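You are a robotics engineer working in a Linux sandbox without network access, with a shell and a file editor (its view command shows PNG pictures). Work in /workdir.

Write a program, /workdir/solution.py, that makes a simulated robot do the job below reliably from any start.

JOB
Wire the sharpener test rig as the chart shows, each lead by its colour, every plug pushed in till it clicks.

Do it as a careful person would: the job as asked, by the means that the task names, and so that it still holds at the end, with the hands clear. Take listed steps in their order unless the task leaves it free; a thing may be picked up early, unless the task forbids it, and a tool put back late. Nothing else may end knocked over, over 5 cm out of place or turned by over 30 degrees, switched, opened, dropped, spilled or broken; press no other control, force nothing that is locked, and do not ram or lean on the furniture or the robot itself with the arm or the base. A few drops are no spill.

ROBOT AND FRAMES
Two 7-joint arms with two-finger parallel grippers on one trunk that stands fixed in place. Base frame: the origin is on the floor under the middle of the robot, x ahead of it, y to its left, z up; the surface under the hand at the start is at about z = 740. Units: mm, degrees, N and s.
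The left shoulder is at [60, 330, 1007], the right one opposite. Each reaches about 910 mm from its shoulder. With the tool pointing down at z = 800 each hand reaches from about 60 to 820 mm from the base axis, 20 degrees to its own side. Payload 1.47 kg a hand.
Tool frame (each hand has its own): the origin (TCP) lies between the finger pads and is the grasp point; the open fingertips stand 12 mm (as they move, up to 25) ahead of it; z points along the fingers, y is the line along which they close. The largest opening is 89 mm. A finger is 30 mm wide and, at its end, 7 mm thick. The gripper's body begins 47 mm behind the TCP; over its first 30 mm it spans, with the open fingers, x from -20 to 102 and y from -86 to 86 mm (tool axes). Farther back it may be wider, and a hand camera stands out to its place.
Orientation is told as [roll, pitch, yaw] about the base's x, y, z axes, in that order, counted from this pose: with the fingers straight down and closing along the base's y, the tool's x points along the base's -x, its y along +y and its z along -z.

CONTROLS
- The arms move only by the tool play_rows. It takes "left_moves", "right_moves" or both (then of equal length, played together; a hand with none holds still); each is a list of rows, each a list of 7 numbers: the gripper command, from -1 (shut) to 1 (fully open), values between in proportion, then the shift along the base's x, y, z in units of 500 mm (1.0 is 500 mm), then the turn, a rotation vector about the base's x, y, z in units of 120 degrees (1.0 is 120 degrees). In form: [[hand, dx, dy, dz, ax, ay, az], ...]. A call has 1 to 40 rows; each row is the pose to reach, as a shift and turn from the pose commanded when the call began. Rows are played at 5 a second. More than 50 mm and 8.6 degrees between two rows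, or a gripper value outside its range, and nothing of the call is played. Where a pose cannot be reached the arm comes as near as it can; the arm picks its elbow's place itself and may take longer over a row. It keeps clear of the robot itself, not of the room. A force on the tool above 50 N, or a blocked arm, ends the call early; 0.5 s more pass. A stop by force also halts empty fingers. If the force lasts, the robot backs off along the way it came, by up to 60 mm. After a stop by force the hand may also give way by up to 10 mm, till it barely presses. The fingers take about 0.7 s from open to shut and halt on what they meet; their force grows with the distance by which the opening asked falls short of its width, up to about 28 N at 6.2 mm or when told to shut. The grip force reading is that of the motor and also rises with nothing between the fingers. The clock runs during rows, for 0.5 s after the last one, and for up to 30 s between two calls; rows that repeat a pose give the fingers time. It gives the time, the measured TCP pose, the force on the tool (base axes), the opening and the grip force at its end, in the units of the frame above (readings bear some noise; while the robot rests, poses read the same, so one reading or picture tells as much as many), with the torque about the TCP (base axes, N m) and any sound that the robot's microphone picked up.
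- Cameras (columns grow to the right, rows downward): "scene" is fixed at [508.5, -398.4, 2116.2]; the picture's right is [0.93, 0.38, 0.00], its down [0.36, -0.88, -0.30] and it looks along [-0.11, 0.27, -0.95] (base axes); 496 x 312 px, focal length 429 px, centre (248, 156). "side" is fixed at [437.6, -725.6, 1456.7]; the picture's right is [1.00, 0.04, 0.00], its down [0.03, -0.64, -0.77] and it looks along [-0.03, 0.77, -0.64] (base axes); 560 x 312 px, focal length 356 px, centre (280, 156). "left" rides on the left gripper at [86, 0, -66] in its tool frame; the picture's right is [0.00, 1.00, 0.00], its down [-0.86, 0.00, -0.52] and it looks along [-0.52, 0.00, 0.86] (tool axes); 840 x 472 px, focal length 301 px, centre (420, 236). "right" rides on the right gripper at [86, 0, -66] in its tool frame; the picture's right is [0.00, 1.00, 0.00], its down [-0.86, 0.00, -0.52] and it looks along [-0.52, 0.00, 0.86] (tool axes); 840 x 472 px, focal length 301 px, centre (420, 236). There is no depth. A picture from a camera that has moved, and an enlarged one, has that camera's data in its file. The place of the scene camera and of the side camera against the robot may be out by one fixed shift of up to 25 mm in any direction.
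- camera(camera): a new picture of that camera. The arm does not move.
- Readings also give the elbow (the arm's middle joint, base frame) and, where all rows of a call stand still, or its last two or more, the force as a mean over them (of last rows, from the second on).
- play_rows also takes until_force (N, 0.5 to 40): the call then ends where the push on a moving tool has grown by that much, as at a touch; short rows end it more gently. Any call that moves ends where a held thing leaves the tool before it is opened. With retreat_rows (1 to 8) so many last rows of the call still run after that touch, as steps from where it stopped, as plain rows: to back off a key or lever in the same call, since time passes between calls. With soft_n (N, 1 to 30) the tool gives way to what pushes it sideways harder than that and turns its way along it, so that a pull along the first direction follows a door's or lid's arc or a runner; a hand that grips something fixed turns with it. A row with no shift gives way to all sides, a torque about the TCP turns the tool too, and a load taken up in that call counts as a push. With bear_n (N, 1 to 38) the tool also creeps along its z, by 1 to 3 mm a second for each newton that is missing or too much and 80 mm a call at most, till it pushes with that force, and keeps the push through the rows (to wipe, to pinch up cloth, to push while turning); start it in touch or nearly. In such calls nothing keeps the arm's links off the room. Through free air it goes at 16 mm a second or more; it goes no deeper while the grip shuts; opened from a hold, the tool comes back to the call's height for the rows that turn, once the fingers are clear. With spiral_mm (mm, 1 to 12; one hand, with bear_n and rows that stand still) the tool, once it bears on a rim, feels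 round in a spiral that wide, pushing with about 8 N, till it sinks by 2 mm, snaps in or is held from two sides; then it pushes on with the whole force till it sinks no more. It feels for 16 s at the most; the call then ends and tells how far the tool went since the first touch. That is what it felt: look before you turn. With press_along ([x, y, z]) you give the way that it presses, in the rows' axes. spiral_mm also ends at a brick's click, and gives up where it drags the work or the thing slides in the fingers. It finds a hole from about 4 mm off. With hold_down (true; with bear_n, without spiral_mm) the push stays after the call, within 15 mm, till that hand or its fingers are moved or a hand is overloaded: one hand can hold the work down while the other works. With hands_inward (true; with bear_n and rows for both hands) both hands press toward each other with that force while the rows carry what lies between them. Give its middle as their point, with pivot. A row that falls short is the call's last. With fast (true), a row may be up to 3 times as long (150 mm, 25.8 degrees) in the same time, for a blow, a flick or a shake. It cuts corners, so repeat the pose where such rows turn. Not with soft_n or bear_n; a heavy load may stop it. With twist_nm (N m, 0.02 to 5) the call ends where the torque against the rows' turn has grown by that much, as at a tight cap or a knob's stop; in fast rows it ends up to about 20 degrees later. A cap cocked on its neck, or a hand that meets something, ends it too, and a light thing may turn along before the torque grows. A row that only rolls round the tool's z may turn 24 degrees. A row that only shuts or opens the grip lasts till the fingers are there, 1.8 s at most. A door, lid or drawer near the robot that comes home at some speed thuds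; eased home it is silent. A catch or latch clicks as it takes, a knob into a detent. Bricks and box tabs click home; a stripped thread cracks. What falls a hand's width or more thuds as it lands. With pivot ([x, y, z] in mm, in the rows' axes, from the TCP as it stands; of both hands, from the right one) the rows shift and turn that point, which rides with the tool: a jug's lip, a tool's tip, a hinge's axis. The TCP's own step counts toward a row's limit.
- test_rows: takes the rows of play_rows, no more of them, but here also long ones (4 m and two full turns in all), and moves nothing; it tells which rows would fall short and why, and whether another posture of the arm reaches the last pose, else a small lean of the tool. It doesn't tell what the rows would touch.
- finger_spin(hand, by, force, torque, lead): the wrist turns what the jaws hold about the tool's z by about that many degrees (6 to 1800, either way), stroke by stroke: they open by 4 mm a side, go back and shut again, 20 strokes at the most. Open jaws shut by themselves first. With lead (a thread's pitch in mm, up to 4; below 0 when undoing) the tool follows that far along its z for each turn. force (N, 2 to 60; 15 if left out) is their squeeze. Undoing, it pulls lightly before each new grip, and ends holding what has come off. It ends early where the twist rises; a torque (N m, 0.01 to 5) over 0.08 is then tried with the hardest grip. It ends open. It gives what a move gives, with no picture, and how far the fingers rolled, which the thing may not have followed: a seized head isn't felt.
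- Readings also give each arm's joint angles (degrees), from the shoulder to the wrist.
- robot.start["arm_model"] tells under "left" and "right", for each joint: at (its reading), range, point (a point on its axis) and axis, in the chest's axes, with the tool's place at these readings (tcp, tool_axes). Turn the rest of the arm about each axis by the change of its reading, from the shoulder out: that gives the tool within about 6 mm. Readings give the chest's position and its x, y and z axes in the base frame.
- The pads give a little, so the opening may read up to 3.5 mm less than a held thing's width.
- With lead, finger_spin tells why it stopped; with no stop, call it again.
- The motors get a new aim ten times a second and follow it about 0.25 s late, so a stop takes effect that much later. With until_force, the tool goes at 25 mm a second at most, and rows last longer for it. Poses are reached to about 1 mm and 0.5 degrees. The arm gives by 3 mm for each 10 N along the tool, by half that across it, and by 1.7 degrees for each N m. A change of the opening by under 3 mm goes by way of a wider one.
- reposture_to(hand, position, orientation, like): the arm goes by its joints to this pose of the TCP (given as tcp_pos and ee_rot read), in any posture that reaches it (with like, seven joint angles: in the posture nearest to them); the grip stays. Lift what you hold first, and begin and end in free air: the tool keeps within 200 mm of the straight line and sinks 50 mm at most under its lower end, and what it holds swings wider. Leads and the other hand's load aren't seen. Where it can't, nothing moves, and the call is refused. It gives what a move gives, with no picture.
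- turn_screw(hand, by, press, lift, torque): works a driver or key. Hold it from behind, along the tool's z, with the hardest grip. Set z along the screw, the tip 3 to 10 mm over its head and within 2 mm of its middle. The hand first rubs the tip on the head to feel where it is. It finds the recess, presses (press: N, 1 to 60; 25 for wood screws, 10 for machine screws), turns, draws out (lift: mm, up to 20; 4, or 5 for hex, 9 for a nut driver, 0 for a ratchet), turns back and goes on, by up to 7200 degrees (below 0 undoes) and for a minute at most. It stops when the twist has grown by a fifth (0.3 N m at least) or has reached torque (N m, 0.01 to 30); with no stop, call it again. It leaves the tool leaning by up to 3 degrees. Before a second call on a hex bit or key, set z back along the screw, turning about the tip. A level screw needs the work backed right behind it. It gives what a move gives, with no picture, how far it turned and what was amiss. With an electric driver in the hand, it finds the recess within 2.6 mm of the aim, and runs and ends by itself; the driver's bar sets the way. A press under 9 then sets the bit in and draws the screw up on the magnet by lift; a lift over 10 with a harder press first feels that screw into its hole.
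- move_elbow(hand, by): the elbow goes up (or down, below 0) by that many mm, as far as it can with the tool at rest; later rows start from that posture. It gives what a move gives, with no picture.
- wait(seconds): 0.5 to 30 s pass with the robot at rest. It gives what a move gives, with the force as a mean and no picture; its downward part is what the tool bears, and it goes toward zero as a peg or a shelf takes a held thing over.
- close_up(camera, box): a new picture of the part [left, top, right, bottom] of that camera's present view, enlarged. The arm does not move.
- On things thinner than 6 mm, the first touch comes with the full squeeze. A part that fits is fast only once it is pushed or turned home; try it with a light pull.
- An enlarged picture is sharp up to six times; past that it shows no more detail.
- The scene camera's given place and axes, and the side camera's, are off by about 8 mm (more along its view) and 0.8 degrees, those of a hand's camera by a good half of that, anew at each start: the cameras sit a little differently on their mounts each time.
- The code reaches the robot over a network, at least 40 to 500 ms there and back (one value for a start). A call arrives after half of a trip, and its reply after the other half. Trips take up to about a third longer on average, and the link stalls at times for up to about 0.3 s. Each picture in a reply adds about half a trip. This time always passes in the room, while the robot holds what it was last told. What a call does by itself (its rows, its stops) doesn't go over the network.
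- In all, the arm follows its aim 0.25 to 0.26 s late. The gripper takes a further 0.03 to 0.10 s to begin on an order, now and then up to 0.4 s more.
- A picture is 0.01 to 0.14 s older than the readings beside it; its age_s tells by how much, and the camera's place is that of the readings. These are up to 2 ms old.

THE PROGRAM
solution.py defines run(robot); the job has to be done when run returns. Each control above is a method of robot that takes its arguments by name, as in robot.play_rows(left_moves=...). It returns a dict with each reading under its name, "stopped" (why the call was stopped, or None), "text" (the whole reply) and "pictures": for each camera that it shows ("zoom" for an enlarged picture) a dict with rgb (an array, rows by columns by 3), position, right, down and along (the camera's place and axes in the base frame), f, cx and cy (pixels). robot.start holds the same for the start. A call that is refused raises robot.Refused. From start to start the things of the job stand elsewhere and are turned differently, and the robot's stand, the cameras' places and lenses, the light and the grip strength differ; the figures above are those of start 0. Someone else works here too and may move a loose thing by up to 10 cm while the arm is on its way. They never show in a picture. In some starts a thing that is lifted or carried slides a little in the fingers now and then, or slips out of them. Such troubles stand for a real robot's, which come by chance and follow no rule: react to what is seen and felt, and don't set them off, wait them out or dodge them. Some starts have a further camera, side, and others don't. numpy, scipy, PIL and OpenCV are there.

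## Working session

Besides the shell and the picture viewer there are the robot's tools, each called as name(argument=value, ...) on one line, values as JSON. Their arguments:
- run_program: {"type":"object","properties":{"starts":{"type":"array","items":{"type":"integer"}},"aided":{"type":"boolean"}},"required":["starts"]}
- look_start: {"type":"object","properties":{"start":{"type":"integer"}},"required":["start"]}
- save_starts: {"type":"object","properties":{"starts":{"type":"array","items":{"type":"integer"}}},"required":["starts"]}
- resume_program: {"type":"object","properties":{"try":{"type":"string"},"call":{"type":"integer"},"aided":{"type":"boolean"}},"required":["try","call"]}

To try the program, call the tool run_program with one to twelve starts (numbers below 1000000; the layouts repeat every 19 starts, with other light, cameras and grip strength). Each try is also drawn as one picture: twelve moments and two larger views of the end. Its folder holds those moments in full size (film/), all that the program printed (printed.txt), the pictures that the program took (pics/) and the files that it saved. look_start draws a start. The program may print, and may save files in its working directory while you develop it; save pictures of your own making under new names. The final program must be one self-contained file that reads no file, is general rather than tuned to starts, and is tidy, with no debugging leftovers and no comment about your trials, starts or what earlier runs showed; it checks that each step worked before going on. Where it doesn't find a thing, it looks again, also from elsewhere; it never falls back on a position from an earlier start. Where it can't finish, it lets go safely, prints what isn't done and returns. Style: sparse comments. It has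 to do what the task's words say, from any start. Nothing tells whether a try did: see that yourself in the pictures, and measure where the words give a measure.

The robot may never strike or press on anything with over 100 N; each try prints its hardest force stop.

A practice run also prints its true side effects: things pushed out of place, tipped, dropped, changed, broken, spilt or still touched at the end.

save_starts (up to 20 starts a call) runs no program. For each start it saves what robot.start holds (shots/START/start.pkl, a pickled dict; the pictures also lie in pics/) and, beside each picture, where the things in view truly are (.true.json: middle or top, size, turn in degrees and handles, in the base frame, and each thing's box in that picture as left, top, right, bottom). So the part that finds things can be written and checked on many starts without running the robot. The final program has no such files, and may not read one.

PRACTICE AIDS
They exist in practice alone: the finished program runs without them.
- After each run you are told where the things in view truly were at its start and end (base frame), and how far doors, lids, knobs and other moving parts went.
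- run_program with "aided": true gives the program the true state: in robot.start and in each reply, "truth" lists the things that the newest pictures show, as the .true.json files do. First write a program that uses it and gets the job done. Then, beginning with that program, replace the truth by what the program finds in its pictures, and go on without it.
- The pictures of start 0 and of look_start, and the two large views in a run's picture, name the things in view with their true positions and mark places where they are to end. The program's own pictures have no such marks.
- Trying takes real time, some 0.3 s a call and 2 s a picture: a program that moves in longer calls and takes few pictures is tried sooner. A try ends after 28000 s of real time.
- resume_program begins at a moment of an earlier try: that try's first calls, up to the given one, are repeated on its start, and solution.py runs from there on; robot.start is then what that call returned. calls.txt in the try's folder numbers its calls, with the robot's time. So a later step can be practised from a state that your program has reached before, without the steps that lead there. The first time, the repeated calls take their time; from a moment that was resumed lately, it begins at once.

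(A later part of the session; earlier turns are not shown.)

run_program(starts=[1008,1009,1010,1012,1013,1015,1017,1018,1019,1020,1022,1024])

```text
start 1008: the program ran to its end; ended at 676 s after 358 calls; force stops 0; side effects: none; picture: runs/029_start1008/film.png
truly, at the start (base frame, mm): red lead middle [463.0, -68.0, 743.0]; red plug middle [541.0, -25.0, 747.0], turned -68.0 degrees; red plug middle [581.0, -127.0, 747.0], turned -68.0 degrees; yellow lead middle [383.0, 103.0, 743.0]; yellow plug middle [478.0, 179.0, 747.0], turned -78.0 degrees; yellow plug middle [501.0, 72.0, 747.0], turned -78.0 degrees; green lead middle [352.0, -282.0, 743.0]; green plug middle [474.0, -282.0, 747.0], turned -117.0 degrees; green plug middle [425.0, -380.0, 747.0], turned -117.0 degrees; blue lead middle [332.0, -153.0, 743.0]; blue plug middle [429.0, -80.0, 747.0], turned -80.0 degrees; blue plug middle [449.0, -188.0, 747.0], turned -80.0 degrees
truly, at the end (base frame, mm): red lead middle [479.0, 188.0, 768.0]; red plug middle [570.0, 240.0, 785.0], turned -90.0 degrees; red plug middle [570.0, 80.0, 785.0], turned -90.0 degrees; yellow lead middle [478.0, 29.0, 764.0]; yellow plug middle [570.0, 140.0, 785.0], turned -90.0 degrees; yellow plug middle [570.0, -80.0, 785.0], turned -90.0 degrees; green lead middle [478.0, -132.0, 769.0]; green plug middle [570.0, -20.0, 785.0], turned -90.0 degrees; green plug middle [570.0, -245.0, 785.0], turned -90.0 degrees; blue lead middle [470.0, -274.0, 765.0]; blue plug middle [570.0, -185.0, 785.0], turned -90.0 degrees; blue plug middle [570.0, -360.0, 785.0], turned -90.0 degrees

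start 1009: the program ran to its end; ended at 536 s after 296 calls; force stops 0; side effects: none; picture: runs/029_start1009/film.png
truly, at the start (base frame, mm): red lead middle [331.0, 50.0, 743.0]; red plug middle [429.0, 123.0, 747.0], turned -80.0 degrees; red plug middle [448.0, 15.0, 747.0], turned -80.0 degrees; yellow lead middle [324.0, 241.0, 743.0]; yellow plug middle [412.0, 325.0, 747.0], turned -73.0 degrees; yellow plug middle [444.0, 220.0, 747.0], turned -73.0 degrees; green lead middle [360.0, -286.0, 743.0]; green plug middle [473.0, -240.0, 747.0], turned -95.0 degrees; green plug middle [464.0, -350.0, 747.0], turned -95.0 degrees; blue lead middle [361.0, -138.0, 743.0]; blue plug middle [465.0, -74.0, 747.0], turned -85.0 degrees; blue plug middle [474.0, -183.0, 747.0], turned -85.0 degrees
truly, at the end (base frame, mm): red lead middle [417.0, 210.0, 766.0]; red plug middle [520.0, 290.0, 785.0], turned -90.0 degrees; red plug middle [520.0, 130.0, 785.0], turned -90.0 degrees; yellow lead middle [434.0, 74.0, 767.0]; yellow plug middle [520.0, -30.0, 785.0], turned -90.0 degrees; yellow plug middle [520.0, 190.0, 785.0], turned -90.0 degrees; green lead middle [435.0, -79.0, 769.0]; green plug middle [520.0, -195.0, 785.0], turned -90.0 degrees; green plug middle [520.0, 30.0, 785.0], turned -90.0 degrees; blue lead middle [419.0, -223.0, 766.0]; blue plug middle [520.0, -135.0, 785.0], turned -90.0 degrees; blue plug middle [520.0, -310.0, 785.0], turned -90.0 degrees

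start 1010: the program ran to its end; ended at 733 s after 348 calls; force stops 0; side effects: none; picture: runs/029_start1010/film.png
truly, at the start (base frame, mm): red lead middle [365.0, 209.0, 743.0]; red plug middle [473.0, 266.0, 747.0], turned -89.0 degrees; red plug middle [475.0, 156.0, 747.0], turned -89.0 degrees; yellow lead middle [391.0, 375.0, 743.0]; yellow plug middle [484.0, 454.0, 747.0], turned -76.0 degrees; yellow plug middle [510.0, 347.0, 747.0], turned -76.0 degrees; green lead middle [383.0, -146.0, 743.0]; green plug middle [474.0, -65.0, 747.0], turned -75.0 degrees; green plug middle [503.0, -171.0, 747.0], turned -75.0 degrees; blue lead middle [407.0, 67.0, 743.0]; blue plug middle [517.0, 121.0, 747.0], turned -91.0 degrees; blue plug middle [515.0, 11.0, 747.0], turned -91.0 degrees
truly, at the end (base frame, mm): red lead middle [467.0, 360.0, 766.0]; red plug middle [570.0, 440.0, 785.0], turned -90.0 degrees; red plug middle [570.0, 280.0, 785.0], turned -90.0 degrees; yellow lead middle [479.0, 229.0, 763.0]; yellow plug middle [570.0, 340.0, 785.0], turned -90.0 degrees; yellow plug middle [570.0, 120.0, 785.0], turned -90.0 degrees; green lead middle [480.0, 63.0, 768.0]; green plug middle [570.0, 180.0, 785.0], turned -90.0 degrees; green plug middle [570.0, -45.0, 785.0], turned -90.0 degrees; blue lead middle [469.0, -73.0, 767.0]; blue plug middle [570.0, 15.0, 785.0], turned -90.0 degrees; blue plug middle [570.0, -160.0, 785.0], turned -90.0 degrees

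start 1012: the program ran to its end; ended at 687 s after 348 calls; force stops 0; side effects: none; picture: runs/029_start1012/film.png
truly, at the start (base frame, mm): red lead middle [400.0, 63.0, 743.0]; red plug middle [505.0, 125.0, 747.0], turned -87.0 degrees; red plug middle [513.0, 15.0, 747.0], turned -87.0 degrees; yellow lead middle [357.0, 148.0, 744.0]; yellow plug middle [477.0, 177.0, 747.0], turned -104.0 degrees; yellow plug middle [448.0, 66.0, 747.0], turned -105.0 degrees; green lead middle [403.0, -129.0, 744.0]; green plug middle [526.0, -112.0, 747.0], turned -110.0 degrees; green plug middle [486.0, -218.0, 747.0], turned -109.0 degrees; blue lead middle [391.0, -121.0, 743.0]; blue plug middle [490.0, -49.0, 747.0], turned -81.0 degrees; blue plug middle [507.0, -157.0, 747.0], turned -81.0 degrees
truly, at the end (base frame, mm): red lead middle [519.0, 211.0, 764.0]; red plug middle [620.0, 290.0, 785.0], turned -90.0 degrees; red plug middle [620.0, 130.0, 785.0], turned -90.0 degrees; yellow lead middle [528.0, 79.0, 766.0]; yellow plug middle [620.0, 190.0, 785.0], turned -90.0 degrees; yellow plug middle [620.0, -30.0, 785.0], turned -90.0 degrees; green lead middle [528.0, -83.0, 769.0]; green plug middle [620.0, 30.0, 785.0], turned -90.0 degrees; green plug middle [620.0, -195.0, 785.0], turned -90.0 degrees; blue lead middle [520.0, -227.0, 767.0]; blue plug middle [620.0, -135.0, 785.0], turned -90.0 degrees; blue plug middle [620.0, -310.0, 785.0], turned -90.0 degrees

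start 1013: the program ran to its end; ended at 940 s after 456 calls; force stops 0; side effects: none; picture: runs/029_start1013/film.png
truly, at the start (base frame, mm): red lead middle [420.0, 46.0, 743.0]; red plug middle [540.0, 68.0, 747.0], turned -106.0 degrees; red plug middle [512.0, -27.0, 747.0], turned -98.0 degrees; yellow lead middle [489.0, 182.0, 743.0]; yellow plug middle [583.0, 261.0, 747.0], turned -77.0 degrees; yellow plug middle [608.0, 154.0, 747.0], turned -77.0 degrees; green lead middle [511.0, -100.0, 744.0]; green plug middle [625.0, -52.0, 747.0], turned -93.0 degrees; green plug middle [616.0, -162.0, 747.0], turned -94.0 degrees; blue lead middle [509.0, -46.0, 743.0]; blue plug middle [621.0, 3.0, 747.0], turned -93.0 degrees; blue plug middle [615.0, -107.0, 747.0], turned -93.0 degrees
truly, at the end (base frame, mm): red lead middle [614.0, 295.0, 771.0]; red plug middle [670.0, 180.0, 785.0], turned -90.0 degrees; red plug middle [670.0, 340.0, 785.0], turned -90.0 degrees; yellow lead middle [576.0, 131.0, 770.0]; yellow plug middle [670.0, 240.0, 785.0], turned -90.0 degrees; yellow plug middle [670.0, 20.0, 785.0], turned -90.0 degrees; green lead middle [578.0, -32.0, 766.0]; green plug middle [670.0, 80.0, 785.0], turned -90.0 degrees; green plug middle [670.0, -145.0, 785.0], turned -90.0 degrees; blue lead middle [572.0, -167.0, 763.0]; blue plug middle [670.0, -85.0, 785.0], turned -90.0 degrees; blue plug middle [670.0, -260.0, 785.0], turned -90.0 degrees

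start 1015: the program ran to its end; ended at 687 s after 343 calls; force stops 0; side effects: none; picture: runs/029_start1015/film.png
truly, at the start (base frame, mm): red lead middle [469.0, 136.0, 743.0]; red plug middle [591.0, 153.0, 747.0], turned -109.0 degrees; red plug middle [556.0, 49.0, 747.0], turned -109.0 degrees; yellow lead middle [402.0, 290.0, 743.0]; yellow plug middle [507.0, 353.0, 747.0], turned -86.0 degrees; yellow plug middle [514.0, 243.0, 747.0], turned -86.0 degrees; green lead middle [367.0, -246.0, 743.0]; green plug middle [455.0, -162.0, 747.0], turned -73.0 degrees; green plug middle [487.0, -267.0, 747.0], turned -73.0 degrees; blue lead middle [398.0, -100.0, 743.0]; blue plug middle [470.0, -1.0, 747.0], turned -63.0 degrees; blue plug middle [520.0, -99.0, 747.0], turned -63.0 degrees
truly, at the end (base frame, mm): red lead middle [517.0, 260.0, 766.0]; red plug middle [620.0, 340.0, 785.0], turned -90.0 degrees; red plug middle [620.0, 180.0, 785.0], turned -90.0 degrees; yellow lead middle [527.0, 129.0, 767.0]; yellow plug middle [620.0, 240.0, 785.0], turned -90.0 degrees; yellow plug middle [620.0, 20.0, 785.0], turned -90.0 degrees; green lead middle [527.0, -32.0, 771.0]; green plug middle [620.0, 80.0, 785.0], turned -90.0 degrees; green plug middle [620.0, -145.0, 785.0], turned -90.0 degrees; blue lead middle [519.0, -173.0, 765.0]; blue plug middle [620.0, -85.0, 785.0], turned -90.0 degrees; blue plug middle [620.0, -260.0, 785.0], turned -90.0 degrees

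start 1017: the program ran to its end; ended at 599 s after 330 calls; force stops 0; side effects: none; picture: runs/029_start1017/film.png
truly, at the start (base frame, mm): red lead middle [410.0, 55.0, 743.0]; red plug middle [520.0, 110.0, 747.0], turned -90.0 degrees; red plug middle [520.0, 0.0, 747.0], turned -90.0 degrees; yellow lead middle [353.0, 126.0, 744.0]; yellow plug middle [466.0, 169.0, 747.0], turned -96.0 degrees; yellow plug middle [456.0, 61.0, 747.0], turned -97.0 degrees; green lead middle [287.0, -294.0, 742.0]; green plug middle [356.0, -193.0, 747.0], turned -61.0 degrees; green plug middle [409.0, -289.0, 747.0], turned -61.0 degrees; blue lead middle [376.0, -84.0, 743.0]; blue plug middle [495.0, -56.0, 747.0], turned -104.0 degrees; blue plug middle [469.0, -163.0, 747.0], turned -104.0 degrees
truly, at the end (base frame, mm): red lead middle [469.0, 215.0, 763.0]; red plug middle [570.0, 290.0, 785.0], turned -90.0 degrees; red plug middle [570.0, 130.0, 785.0], turned -90.0 degrees; yellow lead middle [478.0, 78.0, 765.0]; yellow plug middle [570.0, 190.0, 785.0], turned -90.0 degrees; yellow plug middle [570.0, -30.0, 785.0], turned -90.0 degrees; green lead middle [477.0, -82.0, 771.0]; green plug middle [570.0, 30.0, 785.0], turned -90.0 degrees; green plug middle [570.0, -195.0, 785.0], turned -90.0 degrees; blue lead middle [469.0, -223.0, 765.0]; blue plug middle [570.0, -135.0, 785.0], turned -90.0 degrees; blue plug middle [570.0, -310.0, 785.0], turned -90.0 degrees

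start 1018: the program ran to its end; ended at 681 s after 384 calls; force stops 0; side effects: none; picture: runs/029_start1018/film.png
truly, at the start (base frame, mm): red lead middle [394.0, 218.0, 743.0]; red plug middle [499.0, 282.0, 747.0], turned -86.0 degrees; red plug middle [506.0, 172.0, 747.0], turned -85.0 degrees; yellow lead middle [352.0, 255.0, 744.0]; yellow plug middle [438.0, 338.0, 747.0], turned -71.0 degrees; yellow plug middle [474.0, 245.0, 747.0], turned -71.0 degrees; green lead middle [358.0, -42.0, 743.0]; green plug middle [478.0, -65.0, 747.0], turned -128.0 degrees; green plug middle [411.0, -152.0, 747.0], turned -128.0 degrees; blue lead middle [467.0, 11.0, 743.0]; blue plug middle [557.0, 91.0, 747.0], turned -73.0 degrees; blue plug middle [588.0, -14.0, 747.0], turned -73.0 degrees
truly, at the end (base frame, mm): red lead middle [519.0, 358.0, 763.0]; red plug middle [620.0, 440.0, 785.0], turned -90.0 degrees; red plug middle [620.0, 280.0, 785.0], turned -90.0 degrees; yellow lead middle [529.0, 229.0, 763.0]; yellow plug middle [620.0, 340.0, 785.0], turned -90.0 degrees; yellow plug middle [620.0, 120.0, 785.0], turned -90.0 degrees; green lead middle [531.0, 74.0, 772.0]; green plug middle [620.0, 180.0, 785.0], turned -90.0 degrees; green plug middle [620.0, -45.0, 785.0], turned -90.0 degrees; blue lead middle [519.0, -70.0, 766.0]; blue plug middle [620.0, 15.0, 785.0], turned -90.0 degrees; blue plug middle [620.0, -160.0, 785.0], turned -90.0 degrees

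start 1019: the program ran to its end; ended at 608 s after 318 calls; force stops 0; side effects: none; picture: runs/029_start1019/film.png
truly, at the start (base frame, mm): red lead middle [421.0, 89.0, 743.0]; red plug middle [529.0, 146.0, 747.0], turned -89.0 degrees; red plug middle [531.0, 36.0, 747.0], turned -89.0 degrees; yellow lead middle [490.0, 278.0, 743.0]; yellow plug middle [573.0, 368.0, 747.0], turned -69.0 degrees; yellow plug middle [611.0, 265.0, 747.0], turned -69.0 degrees; green lead middle [452.0, -246.0, 743.0]; green plug middle [558.0, -185.0, 747.0], turned -87.0 degrees; green plug middle [564.0, -295.0, 747.0], turned -87.0 degrees; blue lead middle [520.0, -93.0, 743.0]; blue plug middle [623.0, -28.0, 747.0], turned -85.0 degrees; blue plug middle [633.0, -137.0, 747.0], turned -85.0 degrees
truly, at the end (base frame, mm): red lead middle [578.0, 273.0, 773.0]; red plug middle [670.0, 180.0, 785.0], turned -90.0 degrees; red plug middle [670.0, 340.0, 785.0], turned -90.0 degrees; yellow lead middle [578.0, 130.0, 764.0]; yellow plug middle [670.0, 240.0, 785.0], turned -90.0 degrees; yellow plug middle [670.0, 20.0, 785.0], turned -90.0 degrees; green lead middle [577.0, -32.0, 771.0]; green plug middle [670.0, 80.0, 785.0], turned -90.0 degrees; green plug middle [670.0, -145.0, 785.0], turned -90.0 degrees; blue lead middle [570.0, -173.0, 765.0]; blue plug middle [670.0, -85.0, 785.0], turned -90.0 degrees; blue plug middle [670.0, -260.0, 785.0], turned -90.0 degrees

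start 1020: the program ran to its end; ended at 576 s after 307 calls; force stops 0; side effects: none; picture: runs/029_start1020/film.png
truly, at the start (base frame, mm): red lead middle [486.0, 98.0, 743.0]; red plug middle [608.0, 100.0, 747.0], turned -116.0 degrees; red plug middle [560.0, 1.0, 747.0], turned -116.0 degrees; yellow lead middle [479.0, 319.0, 743.0]; yellow plug middle [601.0, 317.0, 747.0], turned -118.0 degrees; yellow plug middle [550.0, 220.0, 747.0], turned -117.0 degrees; green lead middle [416.0, -303.0, 743.0]; green plug middle [512.0, -228.0, 747.0], turned -79.0 degrees; green plug middle [534.0, -336.0, 747.0], turned -78.0 degrees; blue lead middle [527.0, -81.0, 743.0]; blue plug middle [648.0, -70.0, 747.0], turned -111.0 degrees; blue plug middle [609.0, -172.0, 747.0], turned -111.0 degrees
truly, at the end (base frame, mm): red lead middle [598.0, 238.0, 773.0]; red plug middle [670.0, 130.0, 785.0], turned -90.0 degrees; red plug middle [670.0, 290.0, 785.0], turned -90.0 degrees; yellow lead middle [577.0, 79.0, 768.0]; yellow plug middle [670.0, 190.0, 785.0], turned -90.0 degrees; yellow plug middle [670.0, -30.0, 785.0], turned -90.0 degrees; green lead middle [577.0, -82.0, 772.0]; green plug middle [670.0, 30.0, 785.0], turned -90.0 degrees; green plug middle [670.0, -195.0, 785.0], turned -90.0 degrees; blue lead middle [570.0, -222.0, 765.0]; blue plug middle [670.0, -135.0, 785.0], turned -90.0 degrees; blue plug middle [670.0, -310.0, 785.0], turned -90.0 degrees

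start 1022: the program ran to its end; ended at 638 s after 310 calls; force stops 0; side effects: none; picture: runs/029_start1022/film.png
truly, at the start (base frame, mm): red lead middle [303.0, 95.0, 744.0]; red plug middle [412.0, 149.0, 747.0], turned -91.0 degrees; red plug middle [411.0, 38.0, 747.0], turned -91.0 degrees; yellow lead middle [264.0, 261.0, 743.0]; yellow plug middle [379.0, 303.0, 747.0], turned -97.0 degrees; yellow plug middle [366.0, 193.0, 747.0], turned -97.0 degrees; green lead middle [334.0, -186.0, 743.0]; green plug middle [456.0, -186.0, 747.0], turned -117.0 degrees; green plug middle [407.0, -284.0, 747.0], turned -117.0 degrees; blue lead middle [255.0, 41.0, 743.0]; blue plug middle [362.0, 99.0, 747.0], turned -88.0 degrees; blue plug middle [366.0, -11.0, 747.0], turned -88.0 degrees
truly, at the end (base frame, mm): red lead middle [417.0, 261.0, 767.0]; red plug middle [520.0, 340.0, 785.0], turned -90.0 degrees; red plug middle [520.0, 180.0, 785.0], turned -90.0 degrees; yellow lead middle [427.0, 129.0, 767.0]; yellow plug middle [520.0, 240.0, 785.0], turned -90.0 degrees; yellow plug middle [520.0, 20.0, 785.0], turned -90.0 degrees; green lead middle [434.0, -28.0, 768.0]; green plug middle [520.0, -145.0, 785.0], turned -90.0 degrees; green plug middle [520.0, 80.0, 785.0], turned -90.0 degrees; blue lead middle [419.0, -173.0, 766.0]; blue plug middle [520.0, -85.0, 785.0], turned -90.0 degrees; blue plug middle [520.0, -260.0, 785.0], turned -90.0 degrees

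start 1024: the program ran to its end; ended at 702 s after 367 calls; force stops 0; side effects: none; picture: runs/029_start1024/film.png
truly, at the start (base frame, mm): red lead middle [362.0, 149.0, 743.0]; red plug middle [487.0, 152.0, 747.0], turned -118.0 degrees; red plug middle [435.0, 55.0, 747.0], turned -118.0 degrees; yellow lead middle [296.0, 268.0, 743.0]; yellow plug middle [410.0, 311.0, 747.0], turned -96.0 degrees; yellow plug middle [399.0, 202.0, 747.0], turned -96.0 degrees; green lead middle [358.0, -71.0, 744.0]; green plug middle [488.0, -59.0, 747.0], turned -106.0 degrees; green plug middle [432.0, -156.0, 747.0], turned -107.0 degrees; blue lead middle [376.0, -48.0, 743.0]; blue plug middle [489.0, -2.0, 747.0], turned -97.0 degrees; blue plug middle [479.0, -111.0, 747.0], turned -92.0 degrees
truly, at the end (base frame, mm): red lead middle [467.0, 256.0, 767.0]; red plug middle [570.0, 340.0, 785.0], turned -90.0 degrees; red plug middle [570.0, 180.0, 785.0], turned -90.0 degrees; yellow lead middle [477.0, 129.0, 768.0]; yellow plug middle [570.0, 240.0, 785.0], turned -90.0 degrees; yellow plug middle [570.0, 20.0, 785.0], turned -90.0 degrees; green lead middle [483.0, -42.0, 772.0]; green plug middle [570.0, 80.0, 785.0], turned -90.0 degrees; green plug middle [570.0, -145.0, 785.0], turned -90.0 degrees; blue lead middle [469.0, -170.0, 771.0]; blue plug middle [570.0, -85.0, 785.0], turned -90.0 degrees; blue plug middle [570.0, -260.0, 785.0], turned -90.0 degrees
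```

run_program(starts=[1007,1011,1014,1016,1021,1023,1025,48213,305977,611402,774519,920086])

```text
start 1007: the program ran to its end; ended at 666 s after 314 calls; force stops 0; side effects: none; picture: runs/030_start1007/film.png
truly, at the start (base frame, mm): red lead middle [366.0, -48.0, 743.0]; red plug middle [464.0, 25.0, 747.0], turned -80.0 degrees; red plug middle [484.0, -83.0, 747.0], turned -80.0 degrees; yellow lead middle [331.0, 145.0, 743.0]; yellow plug middle [386.0, 254.0, 747.0], turned -54.0 degrees; yellow plug middle [451.0, 165.0, 747.0], turned -54.0 degrees; green lead middle [311.0, -200.0, 744.0]; green plug middle [435.0, -206.0, 747.0], turned -115.0 degrees; green plug middle [380.0, -299.0, 747.0], turned -120.0 degrees; blue lead middle [317.0, -124.0, 746.0]; blue plug middle [399.0, -34.0, 747.0], turned -68.0 degrees; blue plug middle [439.0, -136.0, 747.0], turned -70.0 degrees
truly, at the end (base frame, mm): red lead middle [419.0, 205.0, 768.0]; red plug middle [520.0, 130.0, 785.0], turned 90.0 degrees; red plug middle [520.0, 290.0, 785.0], turned -90.0 degrees; yellow lead middle [427.0, 80.0, 768.0]; yellow plug middle [520.0, 190.0, 785.0], turned -90.0 degrees; yellow plug middle [520.0, -30.0, 785.0], turned -90.0 degrees; green lead middle [427.0, -83.0, 772.0]; green plug middle [520.0, 30.0, 785.0], turned -90.0 degrees; green plug middle [520.0, -195.0, 785.0], turned -90.0 degrees; blue lead middle [419.0, -217.0, 775.0]; blue plug middle [520.0, -310.0, 785.0], turned -90.0 degrees; blue plug middle [520.0, -135.0, 785.0], turned 90.0 degrees

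start 1011: the program ran to its end; ended at 740 s after 385 calls; force stops 0; side effects: none; picture: runs/030_start1011/film.png
truly, at the start (base frame, mm): red lead middle [406.0, -129.0, 743.0]; red plug middle [501.0, -54.0, 747.0], turned -80.0 degrees; red plug middle [526.0, -161.0, 747.0], turned -78.0 degrees; yellow lead middle [301.0, 19.0, 743.0]; yellow plug middle [382.0, 111.0, 747.0], turned -68.0 degrees; yellow plug middle [423.0, 9.0, 747.0], turned -68.0 degrees; green lead middle [281.0, -208.0, 742.0]; green plug middle [384.0, -139.0, 747.0], turned -83.0 degrees; green plug middle [395.0, -248.0, 747.0], turned -83.0 degrees; blue lead middle [376.0, -167.0, 744.0]; blue plug middle [488.0, -117.0, 747.0], turned -91.0 degrees; blue plug middle [481.0, -226.0, 747.0], turned -92.0 degrees
truly, at the end (base frame, mm): red lead middle [466.0, 159.0, 773.0]; red plug middle [570.0, 80.0, 785.0], turned 90.0 degrees; red plug middle [570.0, 240.0, 785.0], turned 90.0 degrees; yellow lead middle [478.0, 29.0, 766.0]; yellow plug middle [570.0, 140.0, 785.0], turned -90.0 degrees; yellow plug middle [570.0, -80.0, 785.0], turned -90.0 degrees; green lead middle [479.0, -134.0, 768.0]; green plug middle [570.0, -20.0, 785.0], turned -90.0 degrees; green plug middle [570.0, -245.0, 785.0], turned -90.0 degrees; blue lead middle [469.0, -272.0, 765.0]; blue plug middle [570.0, -185.0, 785.0], turned -90.0 degrees; blue plug middle [570.0, -360.0, 785.0], turned -90.0 degrees

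start 1014: the program ran to its end; ended at 516 s after 291 calls; force stops 0; side effects: none; picture: runs/030_start1014/film.png
truly, at the start (base frame, mm): red lead middle [313.0, 38.0, 744.0]; red plug middle [411.0, 112.0, 747.0], turned -79.0 degrees; red plug middle [430.0, 3.0, 747.0], turned -80.0 degrees; yellow lead middle [359.0, 136.0, 743.0]; yellow plug middle [473.0, 179.0, 747.0], turned -96.0 degrees; yellow plug middle [461.0, 69.0, 747.0], turned -96.0 degrees; green lead middle [308.0, -190.0, 744.0]; green plug middle [406.0, -118.0, 747.0], turned -82.0 degrees; green plug middle [426.0, -225.0, 747.0], turned -80.0 degrees; blue lead middle [334.0, -85.0, 743.0]; blue plug middle [454.0, -65.0, 747.0], turned -108.0 degrees; blue plug middle [421.0, -170.0, 747.0], turned -105.0 degrees
truly, at the end (base frame, mm): red lead middle [417.0, 211.0, 766.0]; red plug middle [520.0, 290.0, 785.0], turned -90.0 degrees; red plug middle [520.0, 130.0, 785.0], turned -90.0 degrees; yellow lead middle [427.0, 79.0, 767.0]; yellow plug middle [520.0, 190.0, 785.0], turned -90.0 degrees; yellow plug middle [520.0, -30.0, 785.0], turned -90.0 degrees; green lead middle [427.0, -83.0, 773.0]; green plug middle [520.0, 30.0, 785.0], turned -90.0 degrees; green plug middle [520.0, -195.0, 785.0], turned -90.0 degrees; blue lead middle [419.0, -222.0, 767.0]; blue plug middle [520.0, -135.0, 785.0], turned -90.0 degrees; blue plug middle [520.0, -310.0, 785.0], turned -90.0 degrees

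start 1016: the program ran to its end; ended at 807 s after 380 calls; force stops 0; side effects: none; picture: runs/030_start1016/film.png
truly, at the start (base frame, mm): red lead middle [357.0, 56.0, 745.0]; red plug middle [479.0, 62.0, 747.0], turned -114.0 degrees; red plug middle [433.0, -40.0, 747.0], turned -114.0 degrees; yellow lead middle [360.0, 164.0, 744.0]; yellow plug middle [473.0, 218.0, 747.0], turned -91.0 degrees; yellow plug middle [464.0, 108.0, 747.0], turned -89.0 degrees; green lead middle [329.0, -240.0, 743.0]; green plug middle [414.0, -155.0, 747.0], turned -75.0 degrees; green plug middle [452.0, -264.0, 747.0], turned -74.0 degrees; blue lead middle [335.0, -130.0, 744.0]; blue plug middle [452.0, -93.0, 747.0], turned -99.0 degrees; blue plug middle [433.0, -201.0, 747.0], turned -99.0 degrees
truly, at the end (base frame, mm): red lead middle [417.0, 154.0, 778.0]; red plug middle [520.0, 80.0, 785.0], turned 90.0 degrees; red plug middle [520.0, 240.0, 785.0], turned -90.0 degrees; yellow lead middle [427.0, 29.0, 769.0]; yellow plug middle [520.0, 140.0, 785.0], turned -90.0 degrees; yellow plug middle [520.0, -80.0, 785.0], turned -90.0 degrees; green lead middle [429.0, -135.0, 769.0]; green plug middle [520.0, -20.0, 785.0], turned -90.0 degrees; green plug middle [520.0, -245.0, 785.0], turned -90.0 degrees; blue lead middle [420.0, -273.0, 764.0]; blue plug middle [520.0, -185.0, 785.0], turned -90.0 degrees; blue plug middle [520.0, -360.0, 785.0], turned -90.0 degrees

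start 1021: the program ran to its end; ended at 492 s after 272 calls; force stops 0; side effects: none; picture: runs/030_start1021/film.png
truly, at the start (base frame, mm): red lead middle [353.0, 111.0, 743.0]; red plug middle [475.0, 120.0, 747.0], turned -113.0 degrees; red plug middle [433.0, 18.0, 747.0], turned -113.0 degrees; yellow lead middle [340.0, 240.0, 743.0]; yellow plug middle [435.0, 316.0, 747.0], turned -78.0 degrees; yellow plug middle [458.0, 209.0, 747.0], turned -78.0 degrees; green lead middle [225.0, -186.0, 742.0]; green plug middle [330.0, -124.0, 747.0], turned -86.0 degrees; green plug middle [338.0, -232.0, 747.0], turned -86.0 degrees; blue lead middle [353.0, -40.0, 743.0]; blue plug middle [475.0, -42.0, 747.0], turned -118.0 degrees; blue plug middle [424.0, -139.0, 747.0], turned -118.0 degrees
truly, at the end (base frame, mm): red lead middle [419.0, 212.0, 762.0]; red plug middle [520.0, 290.0, 785.0], turned -90.0 degrees; red plug middle [520.0, 130.0, 785.0], turned -90.0 degrees; yellow lead middle [430.0, 81.0, 779.0]; yellow plug middle [520.0, -30.0, 785.0], turned -90.0 degrees; yellow plug middle [520.0, 190.0, 785.0], turned -90.0 degrees; green lead middle [427.0, -82.0, 771.0]; green plug middle [520.0, 30.0, 785.0], turned -90.0 degrees; green plug middle [520.0, -195.0, 785.0], turned -90.0 degrees; blue lead middle [419.0, -224.0, 765.0]; blue plug middle [520.0, -135.0, 785.0], turned -90.0 degrees; blue plug middle [520.0, -310.0, 785.0], turned -90.0 degrees

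start 1023: the program ran to its end; ended at 921 s after 393 calls; force stops 0; side effects: none; picture: runs/030_start1023/film.png
truly, at the start (base frame, mm): red lead middle [515.0, 199.0, 743.0]; red plug middle [616.0, 269.0, 747.0], turned -82.0 degrees; red plug middle [631.0, 160.0, 747.0], turned -82.0 degrees; yellow lead middle [515.0, 233.0, 744.0]; yellow plug middle [604.0, 315.0, 747.0], turned -73.0 degrees; yellow plug middle [637.0, 210.0, 747.0], turned -73.0 degrees; green lead middle [437.0, -121.0, 743.0]; green plug middle [553.0, -83.0, 747.0], turned -98.0 degrees; green plug middle [538.0, -191.0, 747.0], turned -98.0 degrees; blue lead middle [434.0, 101.0, 743.0]; blue plug middle [533.0, 172.0, 747.0], turned -81.0 degrees; blue plug middle [550.0, 64.0, 747.0], turned -81.0 degrees
truly, at the end (base frame, mm): red lead middle [568.0, 360.0, 767.0]; red plug middle [670.0, 440.0, 785.0], turned -90.0 degrees; red plug middle [670.0, 280.0, 785.0], turned -90.0 degrees; yellow lead middle [577.0, 232.0, 767.0]; yellow plug middle [670.0, 340.0, 785.0], turned -90.0 degrees; yellow plug middle [670.0, 120.0, 785.0], turned -90.0 degrees; green lead middle [578.0, 66.0, 771.0]; green plug middle [670.0, 180.0, 785.0], turned -90.0 degrees; green plug middle [670.0, -45.0, 785.0], turned -90.0 degrees; blue lead middle [570.0, -70.0, 763.0]; blue plug middle [670.0, 15.0, 785.0], turned -90.0 degrees; blue plug middle [670.0, -160.0, 785.0], turned -90.0 degrees

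start 1025: the program ran to its end; ended at 884 s after 393 calls; force stops 0; side effects: none; picture: runs/030_start1025/film.png
truly, at the start (base frame, mm): red lead middle [352.0, 165.0, 743.0]; red plug middle [461.0, 219.0, 747.0], turned -90.0 degrees; red plug middle [461.0, 109.0, 747.0], turned -90.0 degrees; yellow lead middle [290.0, 291.0, 743.0]; yellow plug middle [363.0, 389.0, 747.0], turned -64.0 degrees; yellow plug middle [412.0, 290.0, 747.0], turned -64.0 degrees; green lead middle [269.0, -108.0, 743.0]; green plug middle [391.0, -112.0, 747.0], turned -119.0 degrees; green plug middle [339.0, -209.0, 747.0], turned -119.0 degrees; blue lead middle [252.0, 50.0, 743.0]; blue plug middle [337.0, 138.0, 747.0], turned -70.0 degrees; blue plug middle [373.0, 34.0, 747.0], turned -71.0 degrees
truly, at the end (base frame, mm): red lead middle [417.0, 311.0, 766.0]; red plug middle [520.0, 390.0, 785.0], turned -90.0 degrees; red plug middle [520.0, 230.0, 785.0], turned -90.0 degrees; yellow lead middle [427.0, 179.0, 767.0]; yellow plug middle [520.0, 290.0, 785.0], turned -90.0 degrees; yellow plug middle [520.0, 70.0, 785.0], turned -90.0 degrees; green lead middle [427.0, 18.0, 771.0]; green plug middle [520.0, 130.0, 785.0], turned -90.0 degrees; green plug middle [520.0, -95.0, 785.0], turned -90.0 degrees; blue lead middle [421.0, -123.0, 764.0]; blue plug middle [520.0, -35.0, 785.0], turned -90.0 degrees; blue plug middle [520.0, -210.0, 785.0], turned -90.0 degrees

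start 48213: the program ran to its end; ended at 541 s after 317 calls; force stops 0; side effects: none; picture: runs/030_start48213/film.png
truly, at the start (base frame, mm): red lead middle [410.0, 55.0, 743.0]; red plug middle [520.0, 110.0, 747.0], turned -90.0 degrees; red plug middle [520.0, 0.0, 747.0], turned -90.0 degrees; yellow lead middle [353.0, 126.0, 744.0]; yellow plug middle [466.0, 169.0, 747.0], turned -96.0 degrees; yellow plug middle [456.0, 61.0, 747.0], turned -97.0 degrees; green lead middle [287.0, -294.0, 742.0]; green plug middle [356.0, -193.0, 747.0], turned -61.0 degrees; green plug middle [409.0, -289.0, 747.0], turned -61.0 degrees; blue lead middle [376.0, -84.0, 743.0]; blue plug middle [495.0, -56.0, 747.0], turned -104.0 degrees; blue plug middle [469.0, -163.0, 747.0], turned -104.0 degrees
truly, at the end (base frame, mm): red lead middle [467.0, 210.0, 765.0]; red plug middle [570.0, 290.0, 785.0], turned -90.0 degrees; red plug middle [570.0, 130.0, 785.0], turned -90.0 degrees; yellow lead middle [477.0, 79.0, 767.0]; yellow plug middle [570.0, 190.0, 785.0], turned -90.0 degrees; yellow plug middle [570.0, -30.0, 785.0], turned -90.0 degrees; green lead middle [477.0, -82.0, 771.0]; green plug middle [570.0, 30.0, 785.0], turned -90.0 degrees; green plug middle [570.0, -195.0, 785.0], turned -90.0 degrees; blue lead middle [469.0, -223.0, 765.0]; blue plug middle [570.0, -135.0, 785.0], turned -90.0 degrees; blue plug middle [570.0, -310.0, 785.0], turned -90.0 degrees

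start 305977: the program ran to its end; ended at 661 s after 368 calls; force stops 0; side effects: none; picture: runs/030_start305977/film.png
truly, at the start (base frame, mm): red lead middle [463.0, -68.0, 743.0]; red plug middle [541.0, -25.0, 747.0], turned -68.0 degrees; red plug middle [581.0, -127.0, 747.0], turned -68.0 degrees; yellow lead middle [383.0, 103.0, 743.0]; yellow plug middle [478.0, 179.0, 747.0], turned -78.0 degrees; yellow plug middle [501.0, 72.0, 747.0], turned -78.0 degrees; green lead middle [352.0, -282.0, 743.0]; green plug middle [474.0, -282.0, 747.0], turned -117.0 degrees; green plug middle [425.0, -380.0, 747.0], turned -117.0 degrees; blue lead middle [332.0, -153.0, 743.0]; blue plug middle [429.0, -80.0, 747.0], turned -80.0 degrees; blue plug middle [449.0, -188.0, 747.0], turned -80.0 degrees
truly, at the end (base frame, mm): red lead middle [490.0, 140.0, 776.0]; red plug middle [570.0, 80.0, 785.0], turned -90.0 degrees; red plug middle [570.0, 240.0, 785.0], turned -90.0 degrees; yellow lead middle [478.0, 29.0, 765.0]; yellow plug middle [570.0, 140.0, 785.0], turned -90.0 degrees; yellow plug middle [570.0, -80.0, 785.0], turned -90.0 degrees; green lead middle [478.0, -132.0, 769.0]; green plug middle [570.0, -20.0, 785.0], turned -90.0 degrees; green plug middle [570.0, -245.0, 785.0], turned -90.0 degrees; blue lead middle [470.0, -273.0, 764.0]; blue plug middle [570.0, -185.0, 785.0], turned -90.0 degrees; blue plug middle [570.0, -360.0, 785.0], turned -90.0 degrees

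start 611402: the program ran to its end; ended at 818 s after 396 calls; force stops 0; side effects: none; picture: runs/030_start611402/film.png
truly, at the start (base frame, mm): red lead middle [463.0, -68.0, 743.0]; red plug middle [541.0, -25.0, 747.0], turned -68.0 degrees; red plug middle [581.0, -127.0, 747.0], turned -68.0 degrees; yellow lead middle [383.0, 103.0, 743.0]; yellow plug middle [478.0, 179.0, 747.0], turned -78.0 degrees; yellow plug middle [501.0, 72.0, 747.0], turned -78.0 degrees; green lead middle [352.0, -282.0, 743.0]; green plug middle [474.0, -282.0, 747.0], turned -117.0 degrees; green plug middle [425.0, -380.0, 747.0], turned -117.0 degrees; blue lead middle [332.0, -153.0, 743.0]; blue plug middle [429.0, -80.0, 747.0], turned -80.0 degrees; blue plug middle [449.0, -188.0, 747.0], turned -80.0 degrees
truly, at the end (base frame, mm): red lead middle [479.0, 189.0, 769.0]; red plug middle [570.0, 240.0, 785.0], turned -90.0 degrees; red plug middle [570.0, 80.0, 785.0], turned -90.0 degrees; yellow lead middle [478.0, 29.0, 765.0]; yellow plug middle [570.0, 140.0, 785.0], turned -90.0 degrees; yellow plug middle [570.0, -80.0, 785.0], turned -90.0 degrees; green lead middle [478.0, -132.0, 770.0]; green plug middle [570.0, -20.0, 785.0], turned -90.0 degrees; green plug middle [570.0, -245.0, 785.0], turned -90.0 degrees; blue lead middle [470.0, -274.0, 765.0]; blue plug middle [570.0, -185.0, 785.0], turned -90.0 degrees; blue plug middle [570.0, -360.0, 785.0], turned -90.0 degrees

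start 774519: the program ran to its end; ended at 703 s after 355 calls; force stops 0; side effects: none; picture: runs/030_start774519/film.png
truly, at the start (base frame, mm): red lead middle [365.0, 209.0, 743.0]; red plug middle [473.0, 266.0, 747.0], turned -89.0 degrees; red plug middle [475.0, 156.0, 747.0], turned -89.0 degrees; yellow lead middle [391.0, 375.0, 743.0]; yellow plug middle [484.0, 454.0, 747.0], turned -76.0 degrees; yellow plug middle [510.0, 347.0, 747.0], turned -76.0 degrees; green lead middle [383.0, -146.0, 743.0]; green plug middle [474.0, -65.0, 747.0], turned -75.0 degrees; green plug middle [502.0, -171.0, 747.0], turned -75.0 degrees; blue lead middle [407.0, 67.0, 743.0]; blue plug middle [517.0, 120.0, 747.0], turned -91.0 degrees; blue plug middle [515.0, 10.0, 747.0], turned -91.0 degrees
truly, at the end (base frame, mm): red lead middle [467.0, 359.0, 765.0]; red plug middle [570.0, 440.0, 785.0], turned -90.0 degrees; red plug middle [570.0, 280.0, 785.0], turned -90.0 degrees; yellow lead middle [479.0, 230.0, 764.0]; yellow plug middle [570.0, 340.0, 785.0], turned -90.0 degrees; yellow plug middle [570.0, 120.0, 785.0], turned -90.0 degrees; green lead middle [481.0, 61.0, 768.0]; green plug middle [570.0, 180.0, 785.0], turned -90.0 degrees; green plug middle [570.0, -45.0, 785.0], turned -90.0 degrees; blue lead middle [468.0, -72.0, 768.0]; blue plug middle [570.0, 15.0, 785.0], turned -90.0 degrees; blue plug middle [570.0, -160.0, 785.0], turned -90.0 degrees

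start 920086: the program ran to its end; ended at 639 s after 353 calls; force stops 0; side effects: none; picture: runs/030_start920086/film.png
truly, at the start (base frame, mm): red lead middle [394.0, 218.0, 743.0]; red plug middle [499.0, 282.0, 747.0], turned -86.0 degrees; red plug middle [506.0, 172.0, 747.0], turned -85.0 degrees; yellow lead middle [352.0, 255.0, 744.0]; yellow plug middle [438.0, 338.0, 747.0], turned -71.0 degrees; yellow plug middle [474.0, 245.0, 747.0], turned -71.0 degrees; green lead middle [358.0, -42.0, 743.0]; green plug middle [478.0, -65.0, 747.0], turned -128.0 degrees; green plug middle [411.0, -152.0, 747.0], turned -128.0 degrees; blue lead middle [467.0, 11.0, 743.0]; blue plug middle [557.0, 91.0, 747.0], turned -73.0 degrees; blue plug middle [588.0, -14.0, 747.0], turned -73.0 degrees
truly, at the end (base frame, mm): red lead middle [517.0, 360.0, 766.0]; red plug middle [620.0, 440.0, 785.0], turned -90.0 degrees; red plug middle [620.0, 280.0, 785.0], turned -90.0 degrees; yellow lead middle [527.0, 229.0, 767.0]; yellow plug middle [620.0, 340.0, 785.0], turned -90.0 degrees; yellow plug middle [620.0, 120.0, 785.0], turned -90.0 degrees; green lead middle [531.0, 74.0, 772.0]; green plug middle [620.0, 180.0, 785.0], turned -90.0 degrees; green plug middle [620.0, -45.0, 785.0], turned -90.0 degrees; blue lead middle [520.0, -71.0, 765.0]; blue plug middle [620.0, 15.0, 785.0], turned -90.0 degrees; blue plug middle [620.0, -160.0, 785.0], turned -90.0 degrees
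```

```bash
cd /workdir && md5sum solution.py final_v4.py && cat runs/029_*/printed.txt runs/030_*/printed.txt | sort | uniq -c; for d in runs/029_* runs/030_*; do cmp -s $d/solution.py solution.py || echo "differs $d"; echo -n "${d#*start}:$(($(grep -c close_up $d/calls.txt)-1)) "; done; echo; head -3 runs/030_start1016/calls.txt
```

```text
0b5c0df68e53c156dd8498b0d448e670  solution.py
0b5c0df68e53c156dd8498b0d448e670  final_v4.py
1008:9 1009:9 1010:9 1012:8 1013:11 1015:9 1017:8 1018:8 1019:8 1020:9 1022:9 1024:8 1007:9 1011:11 1014:11 1016:9 1021:8 1023:9 1025:8 305977:8 48213:9 611402:10 774519:9 920086:8 
1 2.1 s reposture_to
2 4.2 s reposture_to
3 5.7 s wait
```

View /workdir/runs/030_start1016/film.png

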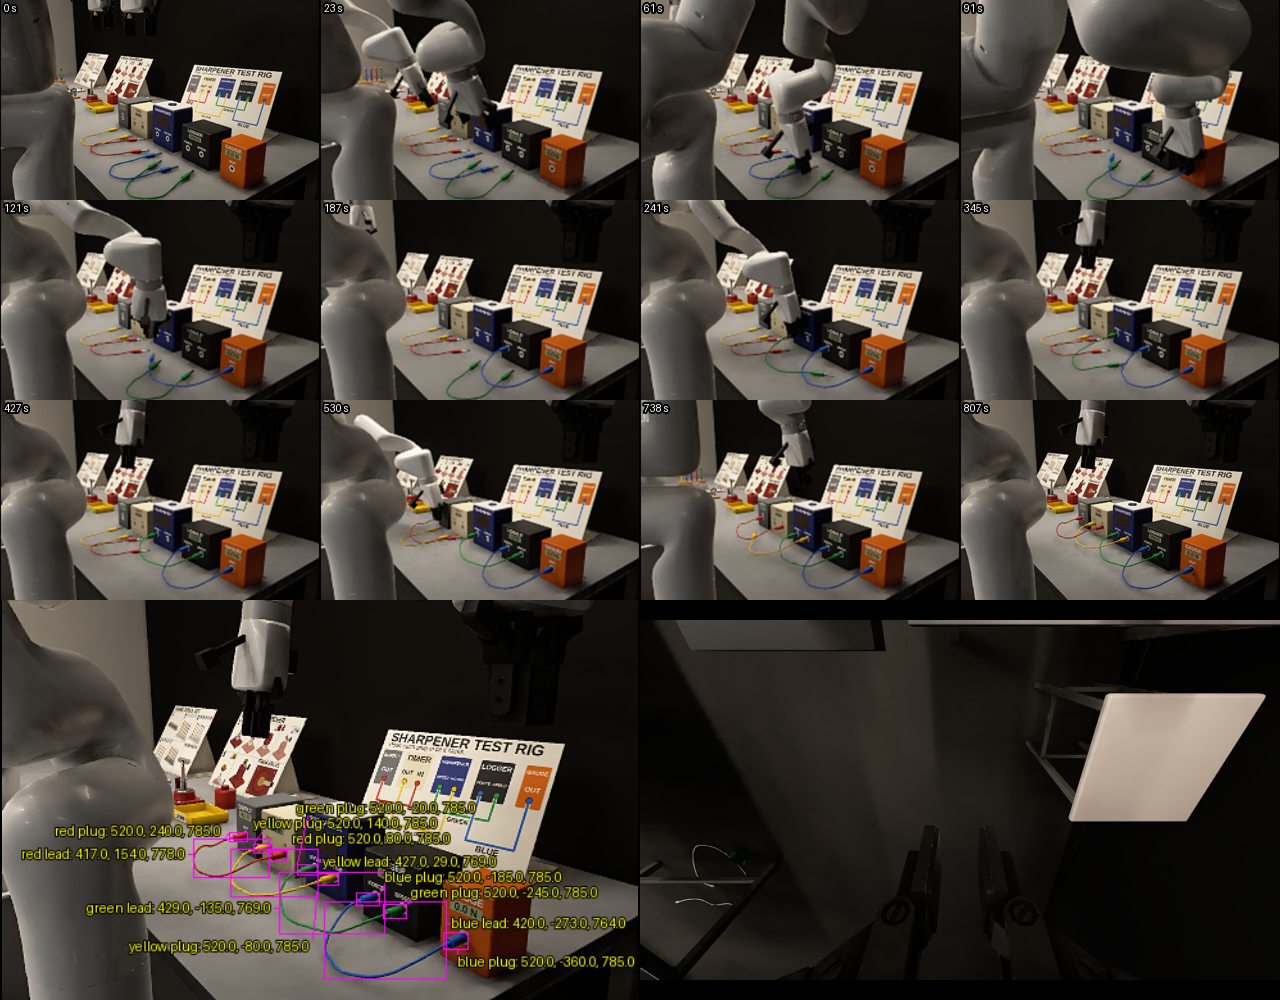

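```bash
cd /workdir && md5sum solution.py final_v4.py && python3 -m py_compile solution.py && wc -l solution.py && grep -nE "open\(|pickle|np\.load|imread|imwrite|truth|\.save\(" solution.py; grep -n "#" solution.py | head -40; ls runs | tail -30
```

```text
0b5c0df68e53c156dd8498b0d448e670  solution.py
0b5c0df68e53c156dd8498b0d448e670  final_v4.py
1320 solution.py
23:# The bench's height, and how far it reaches in front of the panels and right of the last socket.
26:# Hue and saturation of the leads, white-balanced on the bench.
29:# A plug's profile as (station, radius), counted from the middle of its body towards the pin.
37:# The hand camera in tool axes.
41:# The gripper's corners in tool axes at the working opening, and the tallest instrument.
50:# How far a plug may stand out of its socket and still look home, or still be held level.
848:    # Getting to know the rig
895:    # Looking
930:    # Choosing
1145:    # Acting
028_start152
028_start156
028_start161
028_start171
028_start175
028_start180
029_start1008
029_start1009
029_start1010
029_start1012
029_start1013
029_start1015
029_start1017
029_start1018
029_start1019
029_start1020
029_start1022
029_start1024
030_start1007
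030_start1011
030_start1014
030_start1016
030_start1021
030_start1023
030_start1025
030_start305977
030_start48213
030_start611402
030_start774519
030_start920086
```

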